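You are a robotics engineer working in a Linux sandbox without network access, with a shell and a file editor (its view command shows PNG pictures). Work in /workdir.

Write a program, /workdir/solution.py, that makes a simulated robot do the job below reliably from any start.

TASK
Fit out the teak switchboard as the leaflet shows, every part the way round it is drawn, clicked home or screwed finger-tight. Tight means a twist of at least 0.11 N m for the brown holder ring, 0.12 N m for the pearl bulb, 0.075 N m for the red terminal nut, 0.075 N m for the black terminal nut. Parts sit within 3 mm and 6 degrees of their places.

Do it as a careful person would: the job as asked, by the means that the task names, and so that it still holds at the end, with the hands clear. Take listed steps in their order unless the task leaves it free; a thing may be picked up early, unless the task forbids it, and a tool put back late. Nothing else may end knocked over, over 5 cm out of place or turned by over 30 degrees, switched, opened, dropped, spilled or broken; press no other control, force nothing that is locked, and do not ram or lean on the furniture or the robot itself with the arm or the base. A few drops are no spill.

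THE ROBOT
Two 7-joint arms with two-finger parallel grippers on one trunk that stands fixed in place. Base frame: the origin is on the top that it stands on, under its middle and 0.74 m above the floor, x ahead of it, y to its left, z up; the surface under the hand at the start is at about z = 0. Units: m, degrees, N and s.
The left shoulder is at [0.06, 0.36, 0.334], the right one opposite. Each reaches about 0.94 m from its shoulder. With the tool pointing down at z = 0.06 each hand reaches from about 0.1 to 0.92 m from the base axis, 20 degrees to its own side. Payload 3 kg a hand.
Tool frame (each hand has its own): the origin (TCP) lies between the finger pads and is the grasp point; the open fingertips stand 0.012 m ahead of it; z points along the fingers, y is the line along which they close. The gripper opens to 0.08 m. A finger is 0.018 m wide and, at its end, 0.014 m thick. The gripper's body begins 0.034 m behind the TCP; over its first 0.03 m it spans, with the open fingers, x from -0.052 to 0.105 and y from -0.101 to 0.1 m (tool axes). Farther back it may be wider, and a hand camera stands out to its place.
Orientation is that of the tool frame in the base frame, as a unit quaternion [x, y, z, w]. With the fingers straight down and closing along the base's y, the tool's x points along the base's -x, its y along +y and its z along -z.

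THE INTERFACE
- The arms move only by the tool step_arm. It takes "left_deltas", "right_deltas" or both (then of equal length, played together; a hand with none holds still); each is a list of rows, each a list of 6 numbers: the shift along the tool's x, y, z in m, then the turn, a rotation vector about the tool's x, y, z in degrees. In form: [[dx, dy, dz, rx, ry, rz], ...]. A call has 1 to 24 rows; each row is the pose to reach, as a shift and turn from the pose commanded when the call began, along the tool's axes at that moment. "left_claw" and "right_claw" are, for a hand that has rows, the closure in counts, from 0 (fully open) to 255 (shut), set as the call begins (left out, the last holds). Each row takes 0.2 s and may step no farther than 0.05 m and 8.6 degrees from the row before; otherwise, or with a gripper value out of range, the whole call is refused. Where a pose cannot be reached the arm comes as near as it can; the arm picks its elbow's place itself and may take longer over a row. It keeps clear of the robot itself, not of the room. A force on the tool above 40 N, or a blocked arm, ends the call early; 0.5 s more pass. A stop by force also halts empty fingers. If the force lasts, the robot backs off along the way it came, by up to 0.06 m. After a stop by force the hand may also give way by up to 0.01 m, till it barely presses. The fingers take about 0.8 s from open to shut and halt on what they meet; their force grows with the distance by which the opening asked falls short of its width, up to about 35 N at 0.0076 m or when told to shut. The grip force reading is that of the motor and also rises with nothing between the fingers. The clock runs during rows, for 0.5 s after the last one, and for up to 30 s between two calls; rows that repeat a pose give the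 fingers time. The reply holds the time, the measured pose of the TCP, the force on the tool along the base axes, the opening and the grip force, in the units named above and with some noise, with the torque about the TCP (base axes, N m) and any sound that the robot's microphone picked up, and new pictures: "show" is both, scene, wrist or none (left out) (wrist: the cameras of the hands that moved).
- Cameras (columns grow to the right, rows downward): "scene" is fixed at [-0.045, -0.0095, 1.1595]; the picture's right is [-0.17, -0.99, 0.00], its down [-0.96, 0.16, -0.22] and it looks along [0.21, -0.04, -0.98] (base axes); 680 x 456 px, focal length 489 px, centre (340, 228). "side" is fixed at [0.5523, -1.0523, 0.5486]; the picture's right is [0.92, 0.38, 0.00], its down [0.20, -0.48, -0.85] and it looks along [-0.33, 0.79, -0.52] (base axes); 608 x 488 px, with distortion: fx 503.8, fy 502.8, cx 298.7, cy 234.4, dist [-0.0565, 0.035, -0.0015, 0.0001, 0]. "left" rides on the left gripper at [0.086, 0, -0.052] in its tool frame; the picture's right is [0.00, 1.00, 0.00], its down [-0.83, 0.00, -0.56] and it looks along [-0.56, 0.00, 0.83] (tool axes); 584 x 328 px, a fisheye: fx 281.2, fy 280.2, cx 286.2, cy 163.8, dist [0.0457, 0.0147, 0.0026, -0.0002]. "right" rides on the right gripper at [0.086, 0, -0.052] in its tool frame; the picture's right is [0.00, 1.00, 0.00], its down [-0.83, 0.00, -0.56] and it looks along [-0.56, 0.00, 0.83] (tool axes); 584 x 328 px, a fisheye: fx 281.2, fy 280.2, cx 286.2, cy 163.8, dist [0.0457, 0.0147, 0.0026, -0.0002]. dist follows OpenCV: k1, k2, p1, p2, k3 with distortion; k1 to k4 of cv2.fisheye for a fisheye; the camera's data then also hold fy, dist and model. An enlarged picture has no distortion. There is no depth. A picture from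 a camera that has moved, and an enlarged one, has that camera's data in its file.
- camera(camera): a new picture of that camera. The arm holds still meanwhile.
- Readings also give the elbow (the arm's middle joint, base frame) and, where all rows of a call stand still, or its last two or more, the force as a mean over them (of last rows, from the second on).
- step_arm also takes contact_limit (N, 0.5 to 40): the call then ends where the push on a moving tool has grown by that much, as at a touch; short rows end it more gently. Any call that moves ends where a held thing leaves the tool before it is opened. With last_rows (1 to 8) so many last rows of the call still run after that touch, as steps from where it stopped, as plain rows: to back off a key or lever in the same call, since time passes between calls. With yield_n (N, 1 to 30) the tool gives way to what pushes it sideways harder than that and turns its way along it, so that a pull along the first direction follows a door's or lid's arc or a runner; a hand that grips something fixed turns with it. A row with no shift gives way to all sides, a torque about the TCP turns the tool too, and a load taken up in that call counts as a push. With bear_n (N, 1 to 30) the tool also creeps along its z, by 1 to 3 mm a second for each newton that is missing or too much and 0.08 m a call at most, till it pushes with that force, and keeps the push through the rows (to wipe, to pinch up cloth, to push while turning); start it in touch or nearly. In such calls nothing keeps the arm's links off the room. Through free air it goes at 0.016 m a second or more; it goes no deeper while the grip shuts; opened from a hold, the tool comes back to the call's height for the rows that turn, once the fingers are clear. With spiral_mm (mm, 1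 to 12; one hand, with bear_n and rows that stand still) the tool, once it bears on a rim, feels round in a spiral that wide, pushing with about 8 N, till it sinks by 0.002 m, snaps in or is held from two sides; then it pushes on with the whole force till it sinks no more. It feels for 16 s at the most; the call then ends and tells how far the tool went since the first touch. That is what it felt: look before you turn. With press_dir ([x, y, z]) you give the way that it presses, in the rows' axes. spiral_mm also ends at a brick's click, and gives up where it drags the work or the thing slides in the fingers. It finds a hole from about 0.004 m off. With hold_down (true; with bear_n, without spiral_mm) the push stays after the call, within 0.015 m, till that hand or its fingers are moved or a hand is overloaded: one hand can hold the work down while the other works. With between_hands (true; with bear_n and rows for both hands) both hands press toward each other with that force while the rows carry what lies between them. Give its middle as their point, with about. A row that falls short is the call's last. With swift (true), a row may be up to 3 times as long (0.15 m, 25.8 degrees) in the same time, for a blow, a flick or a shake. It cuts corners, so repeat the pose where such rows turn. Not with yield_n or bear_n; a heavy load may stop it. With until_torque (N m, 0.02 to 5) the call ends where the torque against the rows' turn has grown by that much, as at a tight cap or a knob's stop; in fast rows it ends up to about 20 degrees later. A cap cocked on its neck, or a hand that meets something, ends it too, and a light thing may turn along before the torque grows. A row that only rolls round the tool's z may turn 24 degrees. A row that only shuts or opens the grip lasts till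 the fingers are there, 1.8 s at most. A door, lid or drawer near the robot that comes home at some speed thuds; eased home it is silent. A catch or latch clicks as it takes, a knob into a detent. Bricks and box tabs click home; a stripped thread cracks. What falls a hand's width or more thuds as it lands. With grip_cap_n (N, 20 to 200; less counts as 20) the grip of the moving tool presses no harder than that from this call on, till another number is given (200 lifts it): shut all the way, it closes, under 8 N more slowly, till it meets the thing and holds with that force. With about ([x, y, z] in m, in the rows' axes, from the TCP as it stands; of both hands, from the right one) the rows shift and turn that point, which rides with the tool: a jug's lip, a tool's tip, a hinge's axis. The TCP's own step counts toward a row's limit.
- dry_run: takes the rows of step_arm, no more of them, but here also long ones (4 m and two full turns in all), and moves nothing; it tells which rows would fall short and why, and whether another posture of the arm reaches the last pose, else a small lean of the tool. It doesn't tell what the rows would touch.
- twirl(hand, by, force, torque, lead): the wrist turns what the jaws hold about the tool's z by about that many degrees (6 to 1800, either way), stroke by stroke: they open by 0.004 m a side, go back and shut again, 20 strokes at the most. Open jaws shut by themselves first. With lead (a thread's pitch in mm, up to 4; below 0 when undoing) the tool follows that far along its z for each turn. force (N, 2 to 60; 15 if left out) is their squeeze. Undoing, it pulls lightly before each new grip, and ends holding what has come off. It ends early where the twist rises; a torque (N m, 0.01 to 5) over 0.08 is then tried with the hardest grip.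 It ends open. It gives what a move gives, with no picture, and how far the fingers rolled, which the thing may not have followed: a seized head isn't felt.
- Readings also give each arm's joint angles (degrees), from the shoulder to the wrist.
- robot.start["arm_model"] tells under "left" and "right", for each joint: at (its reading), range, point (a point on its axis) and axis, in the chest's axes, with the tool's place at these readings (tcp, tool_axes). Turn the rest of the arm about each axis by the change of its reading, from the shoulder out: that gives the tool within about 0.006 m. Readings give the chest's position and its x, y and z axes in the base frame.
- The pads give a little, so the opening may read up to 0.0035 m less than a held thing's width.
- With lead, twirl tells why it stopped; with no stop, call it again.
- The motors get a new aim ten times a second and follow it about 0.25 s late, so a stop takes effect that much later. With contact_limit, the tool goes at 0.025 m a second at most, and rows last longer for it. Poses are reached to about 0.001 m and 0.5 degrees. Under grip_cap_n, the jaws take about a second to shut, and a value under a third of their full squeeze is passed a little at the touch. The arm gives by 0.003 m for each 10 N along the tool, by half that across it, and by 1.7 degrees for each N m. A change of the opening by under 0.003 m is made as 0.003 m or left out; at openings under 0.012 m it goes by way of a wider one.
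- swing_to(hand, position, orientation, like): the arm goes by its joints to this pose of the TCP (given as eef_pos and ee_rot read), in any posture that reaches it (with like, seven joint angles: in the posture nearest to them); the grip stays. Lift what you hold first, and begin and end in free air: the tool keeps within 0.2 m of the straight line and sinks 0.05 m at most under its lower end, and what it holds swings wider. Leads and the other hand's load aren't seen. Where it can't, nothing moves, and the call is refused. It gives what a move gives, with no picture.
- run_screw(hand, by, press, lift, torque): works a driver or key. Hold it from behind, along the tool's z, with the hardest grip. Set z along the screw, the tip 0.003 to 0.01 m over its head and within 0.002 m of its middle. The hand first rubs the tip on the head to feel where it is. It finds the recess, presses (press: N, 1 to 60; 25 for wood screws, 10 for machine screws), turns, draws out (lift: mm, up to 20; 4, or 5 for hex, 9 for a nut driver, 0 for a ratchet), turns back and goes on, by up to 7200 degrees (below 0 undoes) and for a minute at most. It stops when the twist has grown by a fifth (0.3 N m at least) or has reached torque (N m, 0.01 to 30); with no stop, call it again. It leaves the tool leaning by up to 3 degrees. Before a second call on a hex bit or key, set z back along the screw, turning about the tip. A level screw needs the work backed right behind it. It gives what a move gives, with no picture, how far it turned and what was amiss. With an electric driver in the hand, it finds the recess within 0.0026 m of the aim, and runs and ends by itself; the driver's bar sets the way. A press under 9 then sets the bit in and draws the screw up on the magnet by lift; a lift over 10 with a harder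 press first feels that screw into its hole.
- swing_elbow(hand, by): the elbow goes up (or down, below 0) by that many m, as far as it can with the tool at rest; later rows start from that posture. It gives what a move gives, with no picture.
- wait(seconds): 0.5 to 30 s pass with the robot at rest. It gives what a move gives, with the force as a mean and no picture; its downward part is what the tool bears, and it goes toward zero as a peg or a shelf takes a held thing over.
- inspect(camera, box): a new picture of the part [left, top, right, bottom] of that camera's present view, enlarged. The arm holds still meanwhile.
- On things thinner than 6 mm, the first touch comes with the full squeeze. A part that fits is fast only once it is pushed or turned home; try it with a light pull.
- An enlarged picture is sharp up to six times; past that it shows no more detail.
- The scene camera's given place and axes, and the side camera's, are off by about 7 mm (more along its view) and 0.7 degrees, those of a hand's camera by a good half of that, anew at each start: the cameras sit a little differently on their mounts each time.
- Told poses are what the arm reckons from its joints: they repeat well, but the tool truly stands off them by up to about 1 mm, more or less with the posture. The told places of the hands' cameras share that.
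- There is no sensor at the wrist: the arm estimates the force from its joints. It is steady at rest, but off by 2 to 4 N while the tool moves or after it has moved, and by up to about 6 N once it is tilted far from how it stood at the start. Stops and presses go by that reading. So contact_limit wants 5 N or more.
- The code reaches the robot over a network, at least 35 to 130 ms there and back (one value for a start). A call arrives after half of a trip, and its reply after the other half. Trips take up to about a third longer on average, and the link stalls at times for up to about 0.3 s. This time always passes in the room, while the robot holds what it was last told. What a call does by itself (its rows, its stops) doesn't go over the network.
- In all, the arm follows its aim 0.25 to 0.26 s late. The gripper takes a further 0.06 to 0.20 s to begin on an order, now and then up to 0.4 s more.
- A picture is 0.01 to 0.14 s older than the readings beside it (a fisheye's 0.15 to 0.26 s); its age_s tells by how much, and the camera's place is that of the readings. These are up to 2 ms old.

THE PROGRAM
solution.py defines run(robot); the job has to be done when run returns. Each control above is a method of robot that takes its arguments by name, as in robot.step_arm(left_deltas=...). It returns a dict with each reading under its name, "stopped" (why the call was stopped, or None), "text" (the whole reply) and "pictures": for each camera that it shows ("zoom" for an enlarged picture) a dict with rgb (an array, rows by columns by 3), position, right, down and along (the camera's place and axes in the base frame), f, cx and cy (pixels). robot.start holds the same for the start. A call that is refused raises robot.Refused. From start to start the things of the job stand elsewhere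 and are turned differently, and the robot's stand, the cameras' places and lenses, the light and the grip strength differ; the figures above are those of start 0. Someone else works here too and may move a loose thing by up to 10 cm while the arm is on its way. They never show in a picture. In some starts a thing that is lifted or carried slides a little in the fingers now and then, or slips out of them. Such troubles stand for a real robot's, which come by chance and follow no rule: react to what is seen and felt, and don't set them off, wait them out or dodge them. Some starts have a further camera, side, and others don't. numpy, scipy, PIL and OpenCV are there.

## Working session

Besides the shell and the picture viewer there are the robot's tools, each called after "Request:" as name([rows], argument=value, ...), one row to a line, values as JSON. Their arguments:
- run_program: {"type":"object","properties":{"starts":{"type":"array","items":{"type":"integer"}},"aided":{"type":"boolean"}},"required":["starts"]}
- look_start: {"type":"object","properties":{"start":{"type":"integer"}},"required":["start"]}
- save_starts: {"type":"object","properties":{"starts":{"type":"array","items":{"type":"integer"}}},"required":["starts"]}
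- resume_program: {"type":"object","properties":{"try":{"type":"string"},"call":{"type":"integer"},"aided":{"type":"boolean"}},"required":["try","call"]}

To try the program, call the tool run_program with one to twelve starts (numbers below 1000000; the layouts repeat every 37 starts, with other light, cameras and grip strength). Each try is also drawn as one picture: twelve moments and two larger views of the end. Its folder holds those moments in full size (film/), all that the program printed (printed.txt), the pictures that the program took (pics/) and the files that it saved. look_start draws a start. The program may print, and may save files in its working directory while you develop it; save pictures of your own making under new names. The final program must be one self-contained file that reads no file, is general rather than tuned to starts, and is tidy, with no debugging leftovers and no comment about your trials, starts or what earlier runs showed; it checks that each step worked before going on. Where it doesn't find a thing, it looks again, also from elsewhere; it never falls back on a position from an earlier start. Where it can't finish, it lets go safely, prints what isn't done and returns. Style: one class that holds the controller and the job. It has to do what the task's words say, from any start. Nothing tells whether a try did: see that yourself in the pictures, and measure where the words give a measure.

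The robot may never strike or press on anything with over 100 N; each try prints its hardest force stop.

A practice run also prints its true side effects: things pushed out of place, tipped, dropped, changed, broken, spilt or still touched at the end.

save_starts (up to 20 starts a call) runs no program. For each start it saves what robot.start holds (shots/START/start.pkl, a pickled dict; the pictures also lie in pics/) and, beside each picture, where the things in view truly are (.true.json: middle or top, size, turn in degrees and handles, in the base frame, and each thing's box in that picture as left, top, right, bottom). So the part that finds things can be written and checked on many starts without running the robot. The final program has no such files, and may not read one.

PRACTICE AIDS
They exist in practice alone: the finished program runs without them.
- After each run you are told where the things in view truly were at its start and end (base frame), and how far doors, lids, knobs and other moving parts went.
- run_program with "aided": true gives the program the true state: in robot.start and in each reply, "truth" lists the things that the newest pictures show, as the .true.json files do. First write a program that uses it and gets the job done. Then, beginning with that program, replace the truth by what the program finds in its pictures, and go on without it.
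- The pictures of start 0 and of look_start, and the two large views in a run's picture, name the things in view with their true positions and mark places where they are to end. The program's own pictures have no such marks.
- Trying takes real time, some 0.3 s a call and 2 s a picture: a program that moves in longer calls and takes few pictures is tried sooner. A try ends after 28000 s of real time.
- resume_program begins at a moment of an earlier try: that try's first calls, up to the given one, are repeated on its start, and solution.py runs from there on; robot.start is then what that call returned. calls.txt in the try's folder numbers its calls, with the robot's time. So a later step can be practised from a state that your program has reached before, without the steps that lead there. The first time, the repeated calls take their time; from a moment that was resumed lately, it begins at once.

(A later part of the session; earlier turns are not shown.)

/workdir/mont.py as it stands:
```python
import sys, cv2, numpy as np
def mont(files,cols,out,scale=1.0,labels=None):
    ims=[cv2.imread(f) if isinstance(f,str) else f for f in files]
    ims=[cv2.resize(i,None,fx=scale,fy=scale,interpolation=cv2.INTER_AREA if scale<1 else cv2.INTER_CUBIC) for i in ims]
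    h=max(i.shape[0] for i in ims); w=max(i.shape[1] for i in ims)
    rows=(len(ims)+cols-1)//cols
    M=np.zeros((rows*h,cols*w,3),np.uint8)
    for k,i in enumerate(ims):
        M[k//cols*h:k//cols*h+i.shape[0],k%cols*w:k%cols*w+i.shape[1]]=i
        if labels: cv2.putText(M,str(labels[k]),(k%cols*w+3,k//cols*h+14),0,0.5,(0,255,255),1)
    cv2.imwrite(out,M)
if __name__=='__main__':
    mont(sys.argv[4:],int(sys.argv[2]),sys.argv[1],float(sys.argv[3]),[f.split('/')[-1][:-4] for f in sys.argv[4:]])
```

```bash
cd /workdir; cat src/e_arm.py src/f_room.py src/g_plans.py
```

```text
# ---------------------------------------------------------------- the arms

DOWN = turn(y=180)                      # the tool pointing down, its camera toward the robot


def read_arm(model, chest):
    """An arm's joints in the base frame."""
    tool = shift(*(np.array(model["tcp"]) + chest))
    tool[:3, :3] = Rotation.from_matrix(np.transpose(model["tool_axes"])).as_matrix()
    points = np.array(model["point"]) + chest
    return Record(at=np.array(model["at"]), limits=np.array(model["range"]), points=points,
                  axes=unit(model["axis"]), tool=tool, shoulder=points[0], sense=np.sign(model["axis"][0][2]))


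def forward(arm, joints):
    """Tool poses, joint points and joint axes for rows of joint angles."""
    angles = np.radians(np.atleast_2d(joints) - arm.at)
    chain = np.tile(np.eye(4), (len(angles), 1, 1))
    points, axes = [], []
    for point, axis, angle in zip(arm.points, arm.axes, angles.T):
        points.append(chain[:, :3, :3] @ point + chain[:, :3, 3])
        axes.append(chain[:, :3, :3] @ axis)
        cross = np.cross(np.eye(3), axis)
        link = np.tile(np.eye(4), (len(angles), 1, 1))
        link[:, :3, :3] += np.sin(angle)[:, None, None] * cross + (1 - np.cos(angle))[:, None, None] * (cross @ cross)
        link[:, :3, 3] = point - link[:, :3, :3] @ point
        chain = chain @ link
    return chain @ arm.tool, np.stack(points, 1), np.stack(axes, 1)


def solve_arm(arm, tools):
    """Joint angles with the elbow up for each tool pose, and whether they reach it."""
    flange = tools[:, :3, 3] - 0.2 * tools[:, :3, 2] - arm.shoulder
    azimuth = np.degrees(np.arctan2(flange[:, 1], flange[:, 0]))
    roll = np.degrees(np.arctan2(-tools[:, 0, 1] - tools[:, 1, 0], tools[:, 1, 1] - tools[:, 0, 0]))
    joints = np.tile([0.0, 20.0, 0.0, 125.0, 0.0, 40.0, 0.0], (len(tools), 1))
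    middle = arm.limits[6].mean()
    joints[:, 0] = arm.sense * azimuth
    joints[:, 6] = middle + wrap(arm.sense * (azimuth - roll) - middle)
    for step in range(16):
        reached, points, axes = forward(arm, joints)
        error = np.hstack([tools[:, :3, 3] - reached[:, :3, 3],
                           0.15 * np.cross(reached[:, :3, :3], tools[:, :3, :3], axis=1).sum(2)])
        slopes = np.concatenate([np.cross(axes, reached[:, None, :3, 3] - points), 0.3 * axes], 2)
        upright = np.diag([0, 0, 0.004, 0, 0.001, 0, 0]) * (step < 11)
        pull = slopes @ error[:, :, None] - (np.radians(joints) @ upright)[:, :, None]
        change = np.degrees(np.linalg.solve(slopes @ slopes.transpose(0, 2, 1) + upright + 1e-4 * np.eye(7), pull))[..., 0]
        change *= 25 / np.maximum(25, np.abs(change).max(1, keepdims=True))
        joints = np.clip(joints + change, *arm.limits.T)
    return joints, np.linalg.norm(error, axis=1) < 1 * MM
# ---------------------------------------------------------------- room for the hands

CELL = 2 * MM
MAP_CORNER, MAP_CELLS = np.array([-0.4, -1.1]), np.array([800, 1100])
MARGINS = (1, 3, 6, 11)                 # in cells
BALL = unit([spot for spot in itertools.product((-1, 0, 1), (-1, 0, 1), (-1, 0)) if any(spot)])


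def cell_of(points):
    return np.clip(((points[..., :2] - MAP_CORNER) / CELL).astype(int), 0, MAP_CELLS - 1)


def pile_up(relief, solids, pose, grow=0.0):
    """Raise a map of heights to the tops of some bodies, grown all round by a length."""
    back = inverse(pose)
    for body in solids:
        corners = carry(pose, body.corners)
        (top, left), (bottom, right) = cell_of(corners.min(0) - grow), cell_of(corners.max(0) + grow) + 1
        spots = MAP_CORNER + CELL * (np.mgrid[top:bottom, left:right].reshape(2, -1).T + 0.5)
        enter, leave = pierce(carry(back, np.column_stack([spots, np.full(len(spots), 2)])), -2 * back[:3, 2], body, grow)
        window = relief[top:bottom, left:right]
        window[:] = np.maximum(window, np.where(enter < leave, 2 - 2 * enter, 0).reshape(window.shape))


def widen(relief):
    """The map with everything on it grown sideways by each of the margins."""
    layers = []
    for cells in range(1, MARGINS[-1] + 1):
        relief = cv2.dilate(relief, cv2.getStructuringElement(cv2.MORPH_CROSS if cells % 2 else cv2.MORPH_RECT, (3, 3)))
        if cells in MARGINS:
            layers.append(relief)
    return np.stack(layers, -1)


def headroom(layers, points):
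    """For rows of points, how far the lowest lies above each layer of the map."""
    cells = cell_of(points)
    return (points[..., 2:].astype(np.float32) - layers[cells[..., 0], cells[..., 1]]).min(-2)


PALM_SKIN = np.vstack([skin(PALM[:-1], 14 * MM), skin(PALM[-1:], 30 * MM)])
PALM_CORNERS = np.vstack([body.corners for body in PALM[1:3]] + [PALM[0].corners[4:36:9]])
FINGER_SKIN = skin(fingers(MM), 7 * MM)


def finger_skin(tools, openings):
    """Points on the fingers for rows of tool poses and openings."""
    spread = np.sign(FINGER_SKIN) * (0, 0.5, 0) * (np.reshape(openings, (-1, 1, 1)) - MM)
    return carry_each(tools, FINGER_SKIN + spread)


def arm_skin(arm, joints, tools):
    """Points on the palm, the wrist and the forearm for rows of postures."""
    _, points, axes = forward(arm, joints)
    elbow, wrist, side = points[:, 3], points[:, 5], 0.06 * axes[:, 5]
    centres = np.stack([wrist + side, wrist - side, wrist, 0.75 * wrist + 0.25 * elbow, (wrist + elbow) / 2], 1)
    balls = (centres[:, :, None] + 0.06 * BALL).reshape(len(tools), centres.shape[1] * len(BALL), 3)
    return np.concatenate([carry_each(tools, PALM_SKIN), balls], 1)


def slack(arm, joints):
    """How many degrees postures keep from where the arm would begin to swing its elbow aside."""
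    reserve = np.array([(20, 20), (10, 10), (20, 20), (30, 3), (20, 20), (8, 20), (29, 29)])
    return np.minimum(joints - arm.limits[:, 0] - reserve[:, 0], arm.limits[:, 1] - reserve[:, 1] - joints).min(1)


def way_out(tools):
    """The direction in which hands leave a grasp: up between the fingers or, if they lean far, straight back."""
    up = unit((0, 0, 1) - tools[..., 2:3, 1] * tools[..., :3, 1])
    return np.where(tools[..., 2:3, 2] < -0.87, up, -tools[..., :3, 2])


def withdrawn(tools, distance):
    tools = tools.copy()
    tools[..., :3, 3] += distance * way_out(tools)
    return tools


def between(start, goal, shares):
    """Poses on the straight way from one pose to another."""
    swing = rotation_vector(inverse(start) @ goal)
    return np.array([shift(*share * (goal - start)[:3, 3]) @ start @ turn(*share * swing) for share in shares])


def paced(poses, stride):
    """As many of the closely spaced poses of a way as make rows of at most one stride."""
    distances, angles = apart(poses[:-1], poses[1:])
    way = np.r_[0, np.cumsum(np.maximum(distances / stride, angles / 7.5) + 1e-6)]
    places = np.interp(np.linspace(0, way[-1], int(way[-1] + 0.98) + 1)[1:], way, np.arange(len(poses)) - 1e-9)
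    return [between(poses[int(place)], poses[int(place) + 1], [place % 1])[0] for place in places]


def routes(room, hand, start, goal, opening, cargo, floor):
    """Lists of rows that take a hand up, over everything and down to a pose; cargo holds points on its load."""
    arm = room.arms[hand]
    open_air = arm.shoulder * (1, 0.6, 0) + (0.42, 0, 0)

    def raised(pose, level, plumb):
        way = np.array([0, 0, 1]) if plumb else way_out(pose)
        return shift(*way * max(0, level - pose[2, 3]) / max(way[2], 0.3)) @ pose

    for margin, detour, plumb in itertools.product((3, 1, 0), (0, 0.12), (False, True)):
        for rise in np.arange(0, 0.34, 0.03):
            level = max(floor, min(start[2, 3], goal[2, 3])) + rise
            first, last = raised(start, level, plumb), raised(goal, level, plumb)
            ends = np.array([shift(*detour * unit((open_air - pose[:3, 3])[:2])) @ pose for pose in (first, last)])
            swing = forward(arm, np.linspace(*solve_arm(arm, ends)[0], 40))[0]
            swing[:, 2, 3] = np.linspace(*ends[:, 2, 3], len(swing))
            shares = np.linspace(0, 1, 6)
            way = np.vstack([between(first, ends[0], shares), swing[1:-1], between(ends[1], last, shares)])
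            joints, reached = solve_arm(arm, way)
            points = np.concatenate([arm_skin(arm, joints, way), finger_skin(way, opening), carry_each(way, cargo)], 1)
            if (reached.all() or margin == 0) and headroom(room.layers, points)[:, margin].min() > 0.025:
                ramps = np.vstack([between(start, first, shares[1:]), between(goal, last, shares[1:])])
                if plumb or headroom(room.layers, arm_skin(arm, solve_arm(arm, ramps)[0], ramps))[:, 0].min() > 0:
                    yield paced(np.array([start, first]), 0.035) + paced(way, 0.044) + paced(np.array([last, goal]), 0.025)
                break
# ---------------------------------------------------------------- choosing how to hold a part

HOVER = 0.09                            # the hand looks at a part from this far above its grasp
PICK_GAP, SEAT_GAP = 5.5 * MM, 3.5 * MM  # room between each open finger and the part
PALM_GAPS = MM * np.array([3, 3, 7, 10])  # the height that the rest of a hand keeps over each layer of the map
STROKE = 160                            # how far the wrist turns a thread at a time
# Ever finer searches for a way to lift a part: the fingers' gap, the step of the tilt, the offsets and the skews.
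SEARCHES = ((PICK_GAP, 9, (0,), ((0, 0),)),
            (SEAT_GAP, 3, (-1, -0.5, 0, 0.5, 1), ((0, 0),)),
            (SEAT_GAP, 3, (-1, 0, 1), tuple(itertools.product((-8, 0, 8), (-7, 0, 7)))))
FINGER_CORNERS = np.vstack([body.corners for body in fingers(0.02)])


def effort(room, hand, tools, openings, roll_weight):
    """How awkward each pose of a hand is, by the room about it and the arm's posture; infinite if it can't be."""
    arm, costs = room.arms[hand], np.full(len(tools), np.inf)
    tips = headroom(room.layers, finger_skin(tools, openings)) < 1.2 * MM
    clear = ~tips[:, 0]
    tools, both = tools[clear], np.vstack([tools[clear], withdrawn(tools[clear], HOVER)])
    if clear.any():
        joints, reached = solve_arm(arm, both)
        spare = np.minimum(*np.split(np.where(reached, slack(arm, joints), -1), 2))
        body = np.minimum(*np.split(headroom(room.layers, arm_skin(arm, joints, both)), 2)) < PALM_GAPS
        cost = (tips[clear] @ (0, 1.5, 0.4, 0.1) + body @ (0, 0, 1.5, 0.5) + np.maximum(12 - spare, 0) / 8
                + roll_weight * np.abs(joints[:len(tools), 6] - arm.limits[6].mean()) / 400
                + np.linalg.norm(tools[:, :2, 3] - arm.shoulder[:2], axis=1) ** 2
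                + 2 * (1 + tools[:, 2, 2]) + 4 * np.abs(tools[:, 2, 1]))
        for snag in room.snags[hand]:
            gap, swing = apart(tools, snag)
            cost += 6 * np.maximum(1 - gap / 0.03 - swing / 50, 0)
        costs[clear] = np.where((spare < 0) | body[:, 1], np.inf, cost)
    return costs


def efforts(room, ways, poses, roll_weight=1):
    """The cost of each way to hold a part (rows) with the effort of doing so at each of its poses (columns)."""
    tools = np.array(poses)[None] @ np.reshape([way.grasp for way in ways], (-1, 1, 4, 4))
    openings = np.array([[way.opening] * len(poses) for way in ways])
    costs = np.full(tools.shape[:2], np.inf)
    for hand in {way.hand for way in ways}:
        hopeful = (np.array([[way.hand == hand] for way in ways]) & (tools[..., 2, 2] < -0.4) & (np.abs(tools[..., 2, 1]) < 0.6)
                   & (np.linalg.norm(tools[..., :2, 3] - room.arms[hand].shoulder[:2], axis=-1) < 0.92))
        hopeful[hopeful] = headroom(room.layers, carry_each(tools[hopeful], PALM_CORNERS))[:, 1] > PALM_GAPS[1]
        if hopeful.any():
            cases, back = np.unique(np.column_stack([tools[hopeful].reshape(-1, 16), openings[hopeful]]).round(6),
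                                    axis=0, return_inverse=True)
            costs[hopeful] = np.concatenate([effort(room, hand, some[:, :16].reshape(-1, 4, 4), some[:, 16], roll_weight)
                                             for some in np.array_split(cases, 1 + len(cases) // 100)])[back.ravel()]
    return costs + np.reshape([way.cost for way in ways], (-1, 1))


def amended(record, **changes):
    return Record(**{**vars(record), **changes})


def ways_to_hold(grasps, width, gap, cost):
    """With either hand, each of some poses of the tool in a part's frame."""
    return [Record(hand=hand, grasp=grasp, width=width, opening=width + 2 * gap, cost=cost, goal=None)
            for grasp in grasps for hand in HANDS]


def ranked(ways):
    return sorted((way for way in ways if np.isfinite(way.cost)), key=lambda way: way.cost)


def possible(room, ways, pose):
    """Those of the ways that can take a part in a pose, the cheapest first; strain is their cost so far."""
    costs = efforts(room, ways, [pose]).ravel()
    return ranked(amended(way, cost=cost, strain=cost) for way, cost in zip(ways, costs) if cost < np.inf)


def ways_to_fit(room, seat):
    """The ways to hold a part that take it to its seat; each one's goal is the part's pose on the board."""
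    form = SHAPES[seat.kind]
    ways = [way for hold in form.holds
            for way in ways_to_hold(hold.frames @ DOWN @ shift(z=-PAD_AHEAD), hold.width, SEAT_GAP, 0)]
    goals = np.array([seat.pose @ turn(z=angle) for angle in range(0, 360, form.period or 15)])
    poses = shift(z=1.5 * MM) @ room.board @ goals
    costs = efforts(room, ways, poses)
    if seat.thread:
        costs += efforts(room, ways, poses @ turn(z=-STROKE / 2), roll_weight=30) / 2
    ways = ranked(amended(way, goal=goals[row.argmin()], cost=row.min()) for way, row in zip(ways, costs))
    return [amended(way, opening=way.width + 2 * PICK_GAP, cost=way.cost - ways[0].cost) for way in ways]


def dip(tools, level=0.0):
    """How far hands have to rise for their fingers to clear a level."""
    return np.maximum(0, level + 2 * MM - tools[..., 2, 3] - (tools[..., 2, :3] @ FINGER_CORNERS.T).min(-1))


def ways_to_lift(form, pose, gap, step, offsets, skews):
    """The ways to take a part that rests in a pose.

    The tool tilts about the closing line in steps; the pads may sit off the middle by some shares of
    their play, and the closing line may be skewed by some pairs of a slope and a turn.
    """
    tilts = np.array([turn(y=tilt) @ shift(z=-PAD_AHEAD) for tilt in range(0, 360, step)])
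    corners, ways = carry(pose, form.corners), []
    for rank, hold in enumerate(form.spare_holds):
        for frame, offset, (slope, twist) in itertools.product(pose @ hold.frames, offsets, skews):
            along = unit(np.cross(frame[:3, 1], (0, 0, 1)))
            play = 0.42 * np.ptp(corners @ along) if hold.flat else 5.5 * MM
            tools = shift(*offset * play * along) @ about(frame[:3, 3], turn(*slope * along) @ turn(z=twist)) @ frame @ tilts
            rises = dip(tools, corners[:, 2].min() + hold.width / 2 * abs(tools[0, 2, 1]))
            tools[:, 2, 3] += rises
            depths = (tools[:, :3, 2] * tools[:, :3, 3]).sum(1) - (tools[:, :3, 2] @ corners.T).min(1)
            tools = tools[(tools[:, 2, 2] < -0.4) & (rises < 8 * MM) & (depths < 30 * MM)]
            ways += ways_to_hold(inverse(pose) @ tools, hold.width, gap,
                                 0.2 * rank + abs(offset) + (abs(slope) + abs(twist)) / 7)
    return ways


def ways_to_leave(form, ways, stance):
    """Those of the ways that can leave a part in a stance; a squat part may tip the last bit by itself.

    Their grasps become the tool's pose over the spot, and their goals the part's.
    """
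    squat = form.middle[2] < 0.01
    for way in ways:
        for tip in (0, -9, 9, -18, 18) if squat else (0,):
            goal = grounded(form, stance @ way.grasp @ turn(y=tip) @ inverse(way.grasp))
            fall = dip(goal @ way.grasp)
            tool = shift(z=fall) @ goal @ way.grasp
            if tool[2, 2] < -0.4 and fall < (3 if squat else 0.5) * MM and carry(tool, PALM_CORNERS)[:, 2].min() > PALM_GAPS[1]:
                yield amended(way, grasp=tool, goal=shift(z=fall) @ goal, taken=way,
                              cost=way.cost + abs(tip) / 9 + 3 * (1 + tool[2, 2]))
                break


def free_spots(room):
    """Places on the table with room about them, the best first."""
    clear = CELL * cv2.distanceTransform(np.uint8(room.layers[..., 0] <= 0), cv2.DIST_L2, 3)
    grid = carry(room.board, np.mgrid[-0.48:0.48:0.015, -0.28:0.2:0.015, -BOARD_HEIGHT:0].reshape(3, -1).T)
    widths = clear[tuple(cell_of(grid).T)]
    reaches = np.array([np.linalg.norm((grid - arm.shoulder)[:, :2], axis=1) for arm in room.arms.values()])
    spots = []
    for index in np.argsort(0.1 * np.abs(reaches - 0.48).min(0) - np.minimum(widths, 0.08)):
        if widths[index] > 0.04 and all(np.linalg.norm(grid[index] - spot) > 0.06 for spot in spots):
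            spots.append(grid[index])
    return spots


def ways_to_move(room, thing, ways, rests):
    """Those of the ways that move a thing to where it is easier to fit, the best first, each with its place there.

    It is stood on its foot if that goes well, else laid so that it can be stood up next.
    """
    form, moves = SHAPES[thing.kind], []
    stand, spots = form.attitudes[0], [*rests, *free_spots(room)]
    for stance in form.attitudes:
        leaves = {}
        for way in ranked(itertools.islice(ways_to_leave(form, ways, stance), 150)):
            leaves.setdefault((way.hand, round(way.grasp[2, 0], 1)), []).append(way)
        if not leaves or (moves and moves[0].cost < 8):
            continue
        nexts = ways_to_fit(room, thing.seat) if stance is stand else [
            amended(way.taken, cost=way.cost + 3)
            for way in ways_to_leave(form, ways_to_lift(form, stance, *SEARCHES[0]), stand)]
        firsts = [amended(alike[0], cost=0) for alike in leaves.values()]
        places, costs = [], []
        for rank, spot in enumerate(spots):
            turned = np.array([shift(*spot) @ turn(z=angle) for angle in range(0, 360, 30)])
            onward = efforts(room, nexts, turned @ stance).min(0, initial=100)
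            costs.append(efforts(room, firsts, turned) + onward + 0.1 * rank - 4 * (rank < len(rests)))
            places.extend(turned)
            if sum(cost.min() < 100 for cost in costs) > 4:
                break
        moves = ranked(moves + [amended(way.taken, cost=way.cost + row.min(), place=places[row.argmin()] @ way.goal)
                                for alike, row in zip(leaves.values(), np.hstack(costs)) for way in alike])
    return moves
```

```bash
cd /workdir; cat src/c_edges.py src/d_parts.py
```

```text
# ---------------------------------------------------------------- fitting shapes to edges

COARSE = 4                              # pixels to a cell of a depth picture
FAR = 2.0                               # the depth of what is not there


def picture_pose(picture):
    """The pose of a camera as the robot tells it."""
    u, _, vt = np.linalg.svd(np.column_stack([picture["right"], picture["down"], picture["along"]]))
    pose = shift(*picture["position"])
    pose[:3, :3] = u @ vt
    return pose


def make_view(picture):
    """A picture without distortion, ready for measuring in."""
    rgb = cv2.GaussianBlur(np.asarray(picture["rgb"], np.uint8), (0, 0), 0.8)
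    told = picture_pose(picture)
    return Record(rgb=rgb, f=picture["f"], centre=np.array([picture["cx"], picture["cy"]]) - 0.5,
                  size=np.array(rgb.shape[1::-1]), told=told, pose=told, depth=None)


def project(view, points):
    """Pixels of points that are given in the camera's frame."""
    return points[..., :2] / np.maximum(points[..., 2:], 1e-3) * view.f + view.centre


def rays_of(view, pixels):
    """The rays through some pixels, in the camera's frame and of unit depth."""
    return np.concatenate([(pixels - view.centre) / view.f, np.ones_like(pixels[..., :1])], -1)


def sample(image, pixels):
    pixels = np.asarray(pixels, np.float32)
    return cv2.remap(image, pixels[..., 0], pixels[..., 1], cv2.INTER_LINEAR, borderMode=cv2.BORDER_REPLICATE) / 1.0


def depth_of(view, scenery):
    """A coarse picture of the depth at which the nearest of some placed bodies lies."""
    depth = np.full(view.size[::-1] // COARSE + 1, FAR, np.float32)
    rays = FAR * rays_of(view, COARSE * (np.indices(depth.shape)[::-1].transpose(1, 2, 0) + 0.5))
    for solids, pose in scenery:
        seen = inverse(view.pose) @ pose
        for body in solids:
            cells = np.clip(project(view, carry(seen, body.corners)) / COARSE, 0, depth.shape[::-1]).astype(int)
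            window = np.s_[cells[:, 1].min():cells[:, 1].max() + 1, cells[:, 0].min():cells[:, 0].max() + 1]
            enter, leave = pierce(inverse(seen)[:3, 3], rays[window] @ seen[:3, :3], body)
            depth[window] = np.minimum(depth[window], FAR * np.where(enter < leave, enter, 1))
    return cv2.erode(depth, np.ones((3, 3)))


def in_sight(view, ahead):
    """Which points of the camera's frame lie in the picture and before the known scenery."""
    pixels = project(view, ahead)
    shown = (pixels > 3).all(1) & (pixels < view.size - 4).all(1) & (ahead[:, 2] > 0.02)
    if view.depth is not None:
        columns, rows = (pixels[shown] / COARSE).astype(int).T
        shown[shown] = ahead[shown, 2] < 1.02 * view.depth[rows, columns]
    return shown


def hidden(points, eye, body):
    """Which points a convex body hides from the eye, all in the body's frame."""
    rays = eye - points
    along = np.clip(((body.middle - points) * rays).sum(1) / (rays * rays).sum(1), 0, 1)
    near = np.linalg.norm(points + along[:, None] * rays - body.middle, axis=1) < body.radius
    if near.any():
        enter, leave = pierce(points[near], rays[near], body, -0.15 * MM)
        near[near] = enter < leave
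    return near


def visible(view, form, seen, points):
    """Which points on a shape show when its pose in the camera's frame is `seen`."""
    keep, eye = in_sight(view, carry(seen, points)), inverse(seen)[:3, 3]
    for body in form.solids:
        keep[keep] = ~hidden(points[keep], eye, body)
    return keep


def beads(corners, spacing):
    """Evenly spaced points on a closed polygon, and its direction at each."""
    sides = np.roll(corners, -1, 0) - corners
    lengths = np.linalg.norm(sides, axis=1)
    ends = np.cumsum(lengths)
    count = max(8, int(ends[-1] / spacing))
    way = (np.arange(count) + 0.5) * ends[-1] / count
    side = np.searchsorted(ends, way)
    direction = unit(sides[side])
    return corners[side] + direction * (way - ends[side] + lengths[side])[:, None], direction


def outline(view, form, seen, spacing):
    """Visible edge points of a shape whose pose in the camera's frame is `seen`.

    Returns the points in the shape's frame, their pixels and the edges' normals in the picture.
    """
    eye = inverse(seen)[:3, 3]
    loops = [spot.corners for spot in form.marks if unit(eye - spot.corners[0])[2] > 0.15]
    for body in form.solids:
        if body.colour:
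            pixels = project(view, carry(seen, body.corners)).astype(np.float32)
            loops.append(body.corners[cv2.convexHull(pixels, returnPoints=False)[:, 0]])
    if not loops:
        return np.zeros((0, 3)), np.zeros((0, 2)), np.zeros((0, 2))
    points, directions = map(np.vstack, zip(*(beads(loop, spacing) for loop in loops)))
    pixels, keep = project(view, carry(seen, points)), visible(view, form, seen, points)
    along = unit(project(view, carry(seen, points + 1e-4 * directions)) - pixels)
    return points[keep], pixels[keep], np.column_stack([along[keep, 1], -along[keep, 0]])


def find_edges(view, pixels, normals, reach):
    """The offset along each normal of the likeliest edge within reach, and its contrast."""
    steps = np.arange(-np.ceil(reach) - 2, np.ceil(reach) + 3)
    line = pixels[:, None] + steps[None, :, None] * normals[:, None]
    beside = normals[:, None, ::-1] * (1, -1)
    profile = sum(sample(view.rgb, line + side * beside) for side in (-2, 0, 2)) / 3
    slope = np.linalg.norm(profile[:, 2:] - profile[:, :-2], axis=2)
    contrast = slope / (profile[:, 1:-1].mean(2) + 40)
    peak = (slope[:, 1:-1] >= slope[:, :-2]) & (slope[:, 1:-1] > slope[:, 2:])
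    merit = peak * np.sqrt(np.minimum(contrast[:, 1:-1], 0.6)) * np.exp(-0.5 * (steps[2:-2] / reach) ** 2)
    best = merit.argmax(1) + 1
    rows = np.arange(len(best))
    before, top, after = (slope[rows, best + k] for k in (-1, 0, 1))
    fraction = np.clip(0.5 * (before - after) / np.minimum(before - 2 * top + after, -1e-6), -0.5, 0.5)
    return steps[best + 1] + fraction, contrast[rows, best] * (merit.max(1) > 0)


def fit_edges(views, form, place, spreads, reaches, spacing=1.2 * MM, start=None):
    """Adjust the numbers of `place` until the shape's edges lie on those of the pictures.

    place(numbers, view) is the shape's pose in that camera's frame; spreads say how far each
    number may plausibly be from zero. Returns the numbers and the share of edge points that fit.
    """
    spreads = np.asarray(spreads, float)
    numbers = np.zeros(len(spreads)) if start is None else np.array(start, float)
    support = 0.0
    for reach in reaches:
        matches = []
        for view in views:
            seen = place(numbers, view)
            points, pixels, normals = outline(view, form, seen, spacing)
            if len(points):
                span = max(2.0, reach * view.f / np.median(carry(seen, points)[:, 2]))
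                offsets, contrast = find_edges(view, pixels, normals, span)
                matches.append(Record(view=view, points=points, normals=normals, contrast=contrast,
                                      goals=pixels + offsets[:, None] * normals, span=np.full(len(points), span)))
        if sum(len(match.points) for match in matches) < 12:
            return numbers, 0.0

        def misfit(trial):
            return np.concatenate([
                ((project(m.view, carry(place(trial, m.view), m.points)) - m.goals) * m.normals).sum(1)
                for m in matches])

        contrast = np.concatenate([match.contrast for match in matches])
        span = np.concatenate([match.span for match in matches])
        errors = misfit(numbers)
        slopes = np.column_stack([(misfit(numbers + 1e-3 * step) - errors) / 1e-3 for step in np.diag(spreads)])
        change = np.zeros(len(spreads))
        for scale in (0.6, 0.4, 0.3, 0.25):
            weights = np.clip(contrast / 0.15, 0, 1) ** 2 / (1 + ((errors + slopes @ change) / (scale * span)) ** 2) ** 2
            weighted = slopes.T * (weights / (scale * span) ** 2)
            change = -np.linalg.solve(weighted @ slopes + np.eye(len(spreads)), weighted @ errors + numbers / spreads)
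        numbers = numbers + change * spreads
        support = np.mean((np.abs(errors + slopes @ change) < 0.5 * span) * np.clip((contrast - 0.03) / 0.05, 0, 1))
    return numbers, support


# ---------------------------------------------------------------- finding the parts

# Ranges of hue, saturation and brightness (the table's is 1), and how softly they end.
TINTS = {
    "red": ((-10, 8), (0.35, 1), (0.4, 9)),
    "orange": ((15, 27), (0.6, 1), (0.8, 9)),
    "yellow": ((38, 54), (0.5, 1), (0.5, 9)),
    "green": ((115, 160), (0.22, 1), (0.4, 9)),
    "blue": ((200, 235), (0.3, 1), (0.3, 9)),
    "brown": ((6, 22), (0.22, 0.65), (0, 1.1)),
    "wood": ((24, 36), (0.35, 0.8), (0.3, 9)),
    "white": ((-99, 399), (0, 0.16), (1.25, 9)),
    "black": ((-99, 399), (0, 0.18), (0, 0.6)),
    "grey": ((-99, 399), (0, 0.4), (0, 9)),
}
TINT_SOFTNESS = (5, 0.1, 0.25)
BEARINGS = 8                            # edges are sorted into so many directions
LIKELY = 0.45                           # the least merit of a part that counts as found


def study(view, table, cast):
    """Add to a view its maps of edges by direction and, at half size, of tints.

    table tells which cells of the depth picture show the table; cast is the camera's grey.
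    """
    rgb = view.rgb / np.float32(cast)
    cells = cv2.resize(rgb.mean(2), table.shape[::-1], interpolation=cv2.INTER_AREA)
    cells[~table] = np.median(cells[table] if table.any() else cells)
    light = cv2.resize(cv2.medianBlur(np.clip(cells, 8, 255).astype(np.uint8), 61), tuple(view.size // 2))
    hsv = cv2.cvtColor(cv2.resize(rgb, tuple(view.size // 2), interpolation=cv2.INTER_AREA) / light[..., None], cv2.COLOR_RGB2HSV)
    hsv[..., 0] = (hsv[..., 0] + 60) % 360 - 60
    view.tints = {}
    for colour, ranges in TINTS.items():
        low, high = np.float32(ranges).T
        inside = cv2.split(np.minimum(hsv - low, high - hsv) / np.float32(TINT_SOFTNESS))
        view.tints[colour] = np.uint8(255 * np.clip(1 + np.minimum.reduce(inside), 0, 1))
    across, down = (cv2.Sobel(rgb, -1, *order, scale=0.25) / (rgb.mean(2, keepdims=True) + 40) for order in ((1, 0), (0, 1)))
    even, odd = (across ** 2 - down ** 2).sum(2), 2 * (across * down).sum(2)
    edges = []
    for angle in np.arange(BEARINGS) * 2 * np.pi / BEARINGS:
        sharp = np.sqrt(np.maximum(2 * (even * np.cos(angle) + odd * np.sin(angle)) - np.hypot(even, odd), 0))
        edges.append(cv2.GaussianBlur(np.uint8(255 * np.clip(sharp / 0.07 - 0.5, 0, 1)), (0, 0), 0.8))
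    view.edges = np.dstack(edges)


def share_shown(view, form, pose):
    return in_sight(view, carry(inverse(view.pose) @ pose, form.spots)).mean()


def likeness(view, form, pose, shifts):
    """How well a view's edges and tints suit a part at each shift from a pose, and what share of it the view shows."""
    seen = inverse(view.pose) @ pose
    share = share_shown(view, form, pose)
    spots = project(view, carry(seen, form.spots[visible(view, form, seen, form.spots)])) if share > 0.2 else []
    if len(spots) < 5:
        return np.zeros((2, len(shifts))), 0.0
    _, pixels, normals = outline(view, form, seen, 2.5 * MM)
    bearings = np.rint(np.arctan2(normals[:, 1], normals[:, 0]) / np.pi * BEARINGS).astype(int) % BEARINGS
    middle = carry(pose, form.middle)
    moves = glimpse(view, middle + shifts[:, None])[0] - glimpse(view, middle)[0]

    def index(places, scale):
        return np.rint(places / scale).astype(int) @ (1, view.size[0] // scale)

    edges = view.edges.take(BEARINGS * (index(pixels, 1) + index(moves, 1)) + bearings, mode="clip")
    tints = view.tints[form.colour].take(index(spots - 0.5, 2) + index(moves, 2), mode="clip")
    return np.array([edges.sum(1) / (255 * len(pixels) + 1), tints.mean(1) / 120]), share


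def best_nearby(views, form, pose, reach, step=1 * MM):
    """The merit of a part within reach of a pose by all the views together, and the pose that has it."""
    count = int(reach / step + 0.5)
    shifts = step * np.mgrid[-count:count + 1, -count:count + 1, 0:1].reshape(3, -1).T
    total, weight = np.zeros((2, len(shifts))), 1e-9
    for view in views:
        scores, share = likeness(view, form, pose, shifts)
        total, weight = total + share ** 2 * scores, weight + share ** 2
    merits = total[0] / max(weight, 0.5) * np.minimum(total[1] / weight, 1)
    return merits.max(), shift(*shifts[merits.argmax()]) @ pose


def ground_point(view, pixel, height):
    """Where the ray through a pixel comes down to a height."""
    ray = view.pose[:3, :3] @ rays_of(view, np.asarray(pixel, float))
    return view.pose[:3, 3] + ray * (height - view.pose[2, 3]) / min(ray[2], -0.05)


def leads(view, form, unexplained):
    """Pixels at which a patch of a part's colour has edges about it."""
    scale = view.f / view.pose[2, 3] / 2
    busy = cv2.resize(view.edges.max(2), tuple(view.size // 2), interpolation=cv2.INTER_AREA) * unexplained / 255
    tinted = view.tints[form.colour] * unexplained / 255
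    busy, tinted = (cv2.GaussianBlur(image, (0, 0), 0.35 * form.radius * scale) for image in (busy, tinted))
    strength = tinted * np.sqrt(busy)
    size = 2 * int(0.6 * form.radius * scale) + 1
    peaks = np.argwhere((strength == cv2.dilate(strength, np.ones((size, size)))) & (tinted > 0.06) & (busy > 0.08))
    return [2 * peak[::-1] + 0.5 for peak in sorted(peaks, key=lambda peak: -strength[tuple(peak)])[:8]]


def spins(form, pose):
    """The turn about the vertical after which a part shows the same outline again (0: any turn)."""
    return form.alike if abs(pose[2, 2]) > 0.999 else 360


def guess_poses(view, form, pixel, stances):
    """The likeliest poses of a part whose colour shows at a pixel, best first, with their merits."""
    guesses = []
    for stance in stances:
        for angle in range(0, spins(form, stance) or 1, 10 if form.radius > 0.025 else 20):
            pose = turn(z=angle) @ stance
            middle = carry(pose, form.spots.mean(0))
            pose = shift(*ground_point(view, pixel, middle[2]) - middle) @ pose
            guesses.append(best_nearby([view], form, pose, 0.55 * form.radius, 1.6 * MM))
    return sorted(guesses, key=lambda guess: -guess[0])


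def fit_resting(views, form, pose, reaches=(3, 2, 1.2), loose=0.0):
    """Like fit_pose, for a part that can only slide and spin; `loose` lets it rise and lean as well."""
    middle = carry(pose, form.middle)

    def moved(numbers):
        return shift(*numbers[:3] * MM) @ about(middle, turn(*numbers[3:])) @ pose

    spin = 8 if spins(form, pose) else 0
    numbers, support = fit_edges(views, form, lambda numbers, view: inverse(view.pose) @ moved(numbers),
                                 np.maximum((5, 5, loose / 2, loose, loose, spin), 1e-3), np.array(reaches) * MM, 1.5 * MM)
    return moved(numbers), support


def sighting(views, kind, pose, loose=0.0):
    """What the views make of a guess at a part."""
    form = SHAPES[kind]
    views = [view for view in views if glimpse(view, carry(pose, form.middle))[1]]
    merit, pose = best_nearby(views, form, pose, 6 * MM)
    if merit > 0.25:
        fitted = fit_resting(views, form, pose, (6, 5, 4, 3, 2, 1.2) if loose else (2.5, 1.5), loose)[0]
        merit, pose = max((merit, pose), best_nearby(views, form, fitted, 1 * MM, 0.5 * MM), key=lambda fit: fit[0])
    shadowy = form.colour == "black"            # shadows pass for black things, so these have to fit better
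    return Record(kind=kind, pose=pose, loose=loose, merit=merit ** (1.7 if shadowy else 1))


def sightings(views, kind, stances, loose):
    """All the places at which the views might show a kind of part."""
    form, found, tried = SHAPES[kind], [], []
    for view in views:
        for pixel in leads(view, form, view.unexplained):
            if sum(np.linalg.norm(ground_point(view, pixel, spot[2]) - spot) < 0.7 * form.radius for spot in tried) < 2:
                guesses = guess_poses(view, form, pixel, stances)[:1 + len(stances) // 2]
                tried += [carry(guesses[0][1], form.spots.mean(0))] * (2 if guesses[0][0] > LIKELY + 0.1 else 1)
                found += [sighting(views, kind, pose, loose) for merit, pose in guesses if merit > 0.3]
    return found


def middle_of(thing):
    return carry(thing.pose, SHAPES[thing.kind].middle)


def share_out(found, kinds):
    """A likely sighting, or None, for each of the kinds, and no two at one place."""
    places = []
    for one in sorted(found, key=lambda one: -one.merit):
        if one.merit > LIKELY:
            same = [place for place in places if np.linalg.norm((middle_of(place[0]) - middle_of(one))[:2])
                    < 0.75 * max(SHAPES[thing.kind].radius for thing in (place[0], one))]
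            if not same:
                places.append([])
            (same[0] if same else places[-1]).append(one)
    table = [[next((one for one in place if one.kind == kind), None) for place in places] for kind in kinds]
    merits = np.array([[one.merit if one else 0 for one in row] for row in table]).reshape(len(kinds), len(places))
    columns = dict(zip(*linear_sum_assignment(-merits ** 2)))
    return [table[row][columns[row]] if row in columns else None for row in range(len(kinds))]


def lowest(thing):
    return carry(thing.pose, SHAPES[thing.kind].corners)[:, 2].min()


def turned_over(thing, change):
    """The pose in which a thing would rest where it is after a turn about its own axes."""
    form = SHAPES[thing.kind]
    centre = form.spots.mean(0)
    pose = thing.pose @ about(centre * (0, 0, 1), change)
    if thing.loose:
        return pose
    up = max((attitude[2, :3] for attitude in form.attitudes), key=lambda up: up @ pose[2, :3])
    axis = np.cross(up, pose[2, :3])
    righting = turn(*unit(axis) * np.degrees(np.arcsin(min(np.linalg.norm(axis), 1))))
    return grounded(form, pose @ about(centre, righting), lowest(thing))


def read_ink(views, form, pose):
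    """The pose of a part spun till its ink lies where the views show it, and how clearly that spin wins."""
    angles = np.arange(0, form.period, min(form.alike, 90) or 1)
    spots = carry_each(np.array([pose @ turn(z=angle) for angle in angles]), form.ink)
    scores = np.zeros(len(angles))
    for view in views:
        seen = inverse(view.pose) @ pose
        if unit(inverse(seen)[:3, 3] - form.ink[0])[2] > 0.25 and glimpse(view, spots)[1].all():
            shades = sample(view.rgb[..., 1], glimpse(view, spots)[0]).mean(1)
            scores += form.ink_sign * np.log((shades + 10) / (np.median(shades) + 10)) / len(views)
    best = angles[scores.argmax()]
    offsets = wrap(angles - best, form.period)
    weights = np.maximum(scores - 0.5 * scores.max(), 0) * (np.abs(offsets) < 45) + 1e-9 * (offsets == 0)
    return pose @ turn(z=best + np.average(offsets, weights=weights)), scores.max() - scores[np.abs(offsets) > 45].max()


def fit_held(view, form, tool, held, wary):
    """The pose of a held part in the tool's frame; wary makes it readier to believe that the part has slid."""
    def moved(numbers):
        return shift(*numbers[:3] * MM) @ turn(y=numbers[3]) @ held

    def place(numbers, view):
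        return inverse(view.pose) @ tool @ moved(numbers)

    numbers, support = fit_edges([view], form, place, (1, 0.5, 0.3, 0.5), MM * np.array([2.5, 2, 1.2, 1]))
    if support < (0.8 if wary else 0.6):
        slid = max((fit_edges([view], form, place, (3, 0.5, 3, 5), MM * np.array([4, 3, 2, 1.2, 1]), start=(0, 0, sunk, swung))
                    for sunk in (-3, 1, 5, 9) for swung in range(-20, 21, 10)), key=lambda fit: fit[1])
        if slid[1] > support + 0.15:
            numbers, support = slid
    return moved(numbers), support
```

```bash
cd /workdir; cat dev/harness.py dev/rep.py dev/z.py
```

```text
import os, sys, time, traceback, pickle, resource
np.set_printoptions(suppress=True, linewidth=200)
LIMIT = 3900
TRUE = {'red switch module':'red switch','white switch module':'white switch','green switch module':'green switch','speed regulator':'regulator','black regulator knob':'knob','three-pin outlet module':'outlet','yellow plug-in tester':'tester','porcelain fuse carrier':'fuse carrier','brown holder ring':'holder ring','pearl bulb':'bulb','red terminal nut':'red nut','black terminal nut':'black nut','grey test capacitor':'grey capacitor'}
def mm(v): return np.round(np.asarray(v) * 1e3, 1)
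def spy(name, tell):
    plain = globals()[name]
    def spied(*a, **k):
        r = plain(*a, **k); tell(r, *a); return r
    globals()[name] = spied
spy('fit_held', lambda r, v, f, t, h, w: print('   held', mm((r[0] @ inverse(h))[:3, 3]), rotation_vector(r[0] @ inverse(h))[1].round(1), round(r[1], 2)))
spy('read_ink', lambda r, v, f, p: print('   ink', round(heading(inverse(p) @ r[0])), round(r[1], 2)))
spy('calibrate', lambda r, *a: print('   cal', mm(r[0][:3, 3]), heading(r[0]).round(2), mm(r[1][:3, 3]), round(r[2], 2)))
spy('fit_pose', lambda r, v, f, p, *a: print('   board', mm((r[0] - p)[:2, 3]), round(r[1], 2)) if len(v) == 1 else 0)
spy('fit_resting', lambda r, v, f, p, re=(0,), lo=0: print('   rest', mm((r[0] - p)[:2, 3]), round(lean(r[0])), round(r[1], 2)) if re[-1] == 1 else 0)
class Logged(Fitter):
    def __init__(self, robot):
        super().__init__(robot); self.t0 = time.time(); self.truth = []; self.n = 0; self.pics = 0
    def say(self, *a): print(f"[{self.n} p{self.pics} {self.readings['time_s']:.0f}s]", *a)
    def call(self, control, **k):
        if time.time() - self.t0 > LIMIT or self.readings['time_s'] > float(open('/workdir/SIMLIMIT').read()) or os.path.exists('/workdir/STOP'): raise SystemError('watchdog')
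        self.n += 1; self.pics += control == 'inspect'; r = super().call(control, **k)
        if r.get('truth'): self.truth = r['truth']
        heard = [l for l in r['text'].split('\n') if 'heard' in l]
        if r['stopped'] or heard or control == 'twirl' or 'bear_n' in k:
            self.say('  ', control, 'bear' * ('bear_n' in k), (r['stopped'] or '').split('hand): ')[-1][:130].split('; the comm')[0], heard, r.get('fingers rolled', ''), mm(self.tool[:3, 3]), mm(self.opening))
        if 'short' in r['text'] and 'every row is in reach' not in r['text']:
            self.say('  SHORT', control, len(k[self.hand + '_deltas']), self.hand, np.int32(mm(self.tool[:3, 3])), np.int32(self.readings[self.hand + '_joint angles']), ' '.join(l for l in r['text'].split('\n') if 'short' in l or control == 'dry_run')[:700])
        return r
    def look(self, *a):
        v = super().look(*a)
        with open('looks.pkl', 'ab') as f: pickle.dump(dict(p=self.pics, n=self.n, hand=self.hand, tool=self.tool, opening=self.opening, eye=v.eye, load=self.load, things=self.things, truth=self.truth, board=self.board), f)
        return v
    def advance(self, part):
        with open('states.pkl', 'ab') as f: pickle.dump({k: v for k, v in vars(self).items() if k not in ('robot', 'readings', 'relief', 't0')}, f)
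        return super().advance(part)
    def error(self, thing, pose=None):
        p = carry(thing.pose if pose is None else pose, SHAPES[thing.kind].middle)
        T = [t for t in self.truth if TRUE.get(t['name'], t['name']) == thing.kind]
        if not T: return ''
        t = min(T, key=lambda t: np.linalg.norm(t['centre'] - p))
        return f"err {mm(p - t['centre'])} yaw {wrap(heading(thing.pose if pose is None else pose) - t['yaw'], SHAPES[thing.kind].period or 1):.0f} tilt {t['tilt']}"
    def hunt(self, views, lost, thorough):
        t = time.process_time(); r = super().hunt(views, lost, thorough)
        if lost: self.say('hunt', f'{time.process_time() - t:.0f}s', *(f"{a.kind}:" + (f"{b.merit:.2f}@{np.int32(mm(middle_of(b)))}/{lean(b.pose):.0f}" if b else 'NONE') for a, b in zip(lost, r)))
        return r
    def measure(self, thing, *a):
        super().measure(thing, *a); self.say('  measured', self.error(thing))
    def pick(self, thing, way):
        self.say('PICK', thing.kind, way.hand, 'fit' if way.goal is not None else 'move', round(way.cost, 1), 'cpu', round(time.process_time()))
        super().pick(thing, way); self.say('  took', self.hand, mm(self.opening), 'lean', round(180 - lean(self.tool)), np.int32(self.readings[self.hand + '_joint angles']))
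    def see_load(self, wary):
        r = super().see_load(wary); self.say('  load', self.error(self.load.thing, self.tool @ inverse(self.load.grasp))); return r
    def let_go(self, pose, gap):
        self.say('  let go', mm(pose[:3, 3]), 'off', mm((self.tool @ inverse(self.load.grasp) - pose)[:3, 3]), np.int32(self.readings[self.hand + '_joint angles'])); super().let_go(pose, gap)
def run(robot):
    out = sys.stdout; sys.stdout = open('log.txt', 'w', buffering=1); F = Logged(robot)
    try: F.run()
    except SystemError: print("WATCHDOG")
    except Exception: traceback.print_exc(file=sys.stdout)
    finally:
        print('real', round(time.time() - F.t0), 'cpu', round(time.process_time()), 'MB', resource.getrusage(0).ru_maxrss // 1024); sys.stdout = out
        print('left', [p.kind for p in F.parts if not p.fitted])
import glob,json,re,sys,os,pickle
for f in sorted(glob.glob('/workdir/src/*.py')): exec(open(f).read())
sys.path.insert(0,'/workdir'); sys.path.insert(0,'/workdir/dev')
from mont import mont
from z import zooms
np.set_printoptions(suppress=True,linewidth=200,precision=2)
def raw(run,p):
    f=zooms(run)[p-1]; d=json.load(open(f[:-3]+'json')); d['rgb']=cv2.imread(f)[...,::-1]; return make_view(d)
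def cal(run):
    c=f'/workdir/runs/{run}/cal.pkl'
    if os.path.exists(c): return pickle.load(open(c,'rb'))
    V=[raw(run,p) for p in range(1,21)]; first='left' if V[5].told[1,3]>0 else 'right'; second=({'left','right'}-{first}).pop()
    H=[first]*6+[second]*6+['left']*4+['right']*4
    B,_=find_board(V[:12]); E={}
    for h in HANDS: E[h]=calibrate([v for v,k in zip(V,H) if k==h and glimpse(v,B[:3,3])[1]],B)
    pickle.dump((H,E),open(c,'wb')); return H,E
def view(run,p,hand=None):
    H,E=cal(run); v=raw(run,p); v.pose=v.told@E[hand or H[p-1]][1]; return v
def draw(v,form,pose,col=(0,255,0),im=None):
    im=np.ascontiguousarray(v.rgb[...,::-1]) if im is None else im
    for x,y in outline(v,form,inverse(v.pose)@pose,1.2*MM)[1]: cv2.circle(im,(int(x*8),int(y*8)),8,col,-1,cv2.LINE_AA,3)
    return im
def stream(f):
    out=[]
    with open(f,'rb') as g:
        while 1:
            try: out.append(pickle.load(g))
            except EOFError: return out
class Stub:
    Refused=ZeroDivisionError
    start=pickle.load(open('/workdir/shots/0/start.pkl','rb'))
def restore(run,p=None):
    """a Fitter as it stood at picture p, and a function giving any picture's view"""
    L={l['p']:l for l in stream(f'/workdir/runs/{run}/looks.pkl')}; S=stream(f'/workdir/runs/{run}/states.pkl')
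    F=Fitter(Stub); st=[s for s in S if p is None or s['pics']<=p][-1:] or S[:1]; vars(F).update(st[0])
    if p: F.things=L[p]['things']; F.parts=F.things[:17]; F.round_rest=F.things[17]; F.load=L[p]['load']
    def V(p):
        l=L[p]; v=raw(run,p); v.eye=F.eyes[l['hand']]; v.pose=v.told@v.eye.error; v.fingers=[(fingers(l['opening']),l['tool'])]; v.l=l; return v
    return F,V
"""z.py OUT COLS SCALE RUN_start:p,p,... : montage of the p-th enlarged pictures"""
import sys,glob; sys.path.insert(0,'/workdir')
from mont import mont
import cv2
def zooms(run): return sorted(glob.glob(f'/workdir/runs/{run}/pics/*zoom.png'),key=lambda f:int(f.split('/')[-1].split('_')[0]))
if __name__=='__main__':
    fs=[];ls=[]
    for a in sys.argv[4:]:
        r,ps=a.split(':'); r=r.replace('_','_start'); Z=zooms(r)
        for p in ps.split(','):
            im=cv2.imread(Z[int(p)-1]); s=float(sys.argv[3])/max(im.shape); fs.append(cv2.resize(im,None,fx=s,fy=s,interpolation=cv2.INTER_AREA)); ls.append(f'{r} p{p}')
    mont(fs,int(sys.argv[2]),'/workdir/v/'+sys.argv[1]+'.png',1.0,ls)
```

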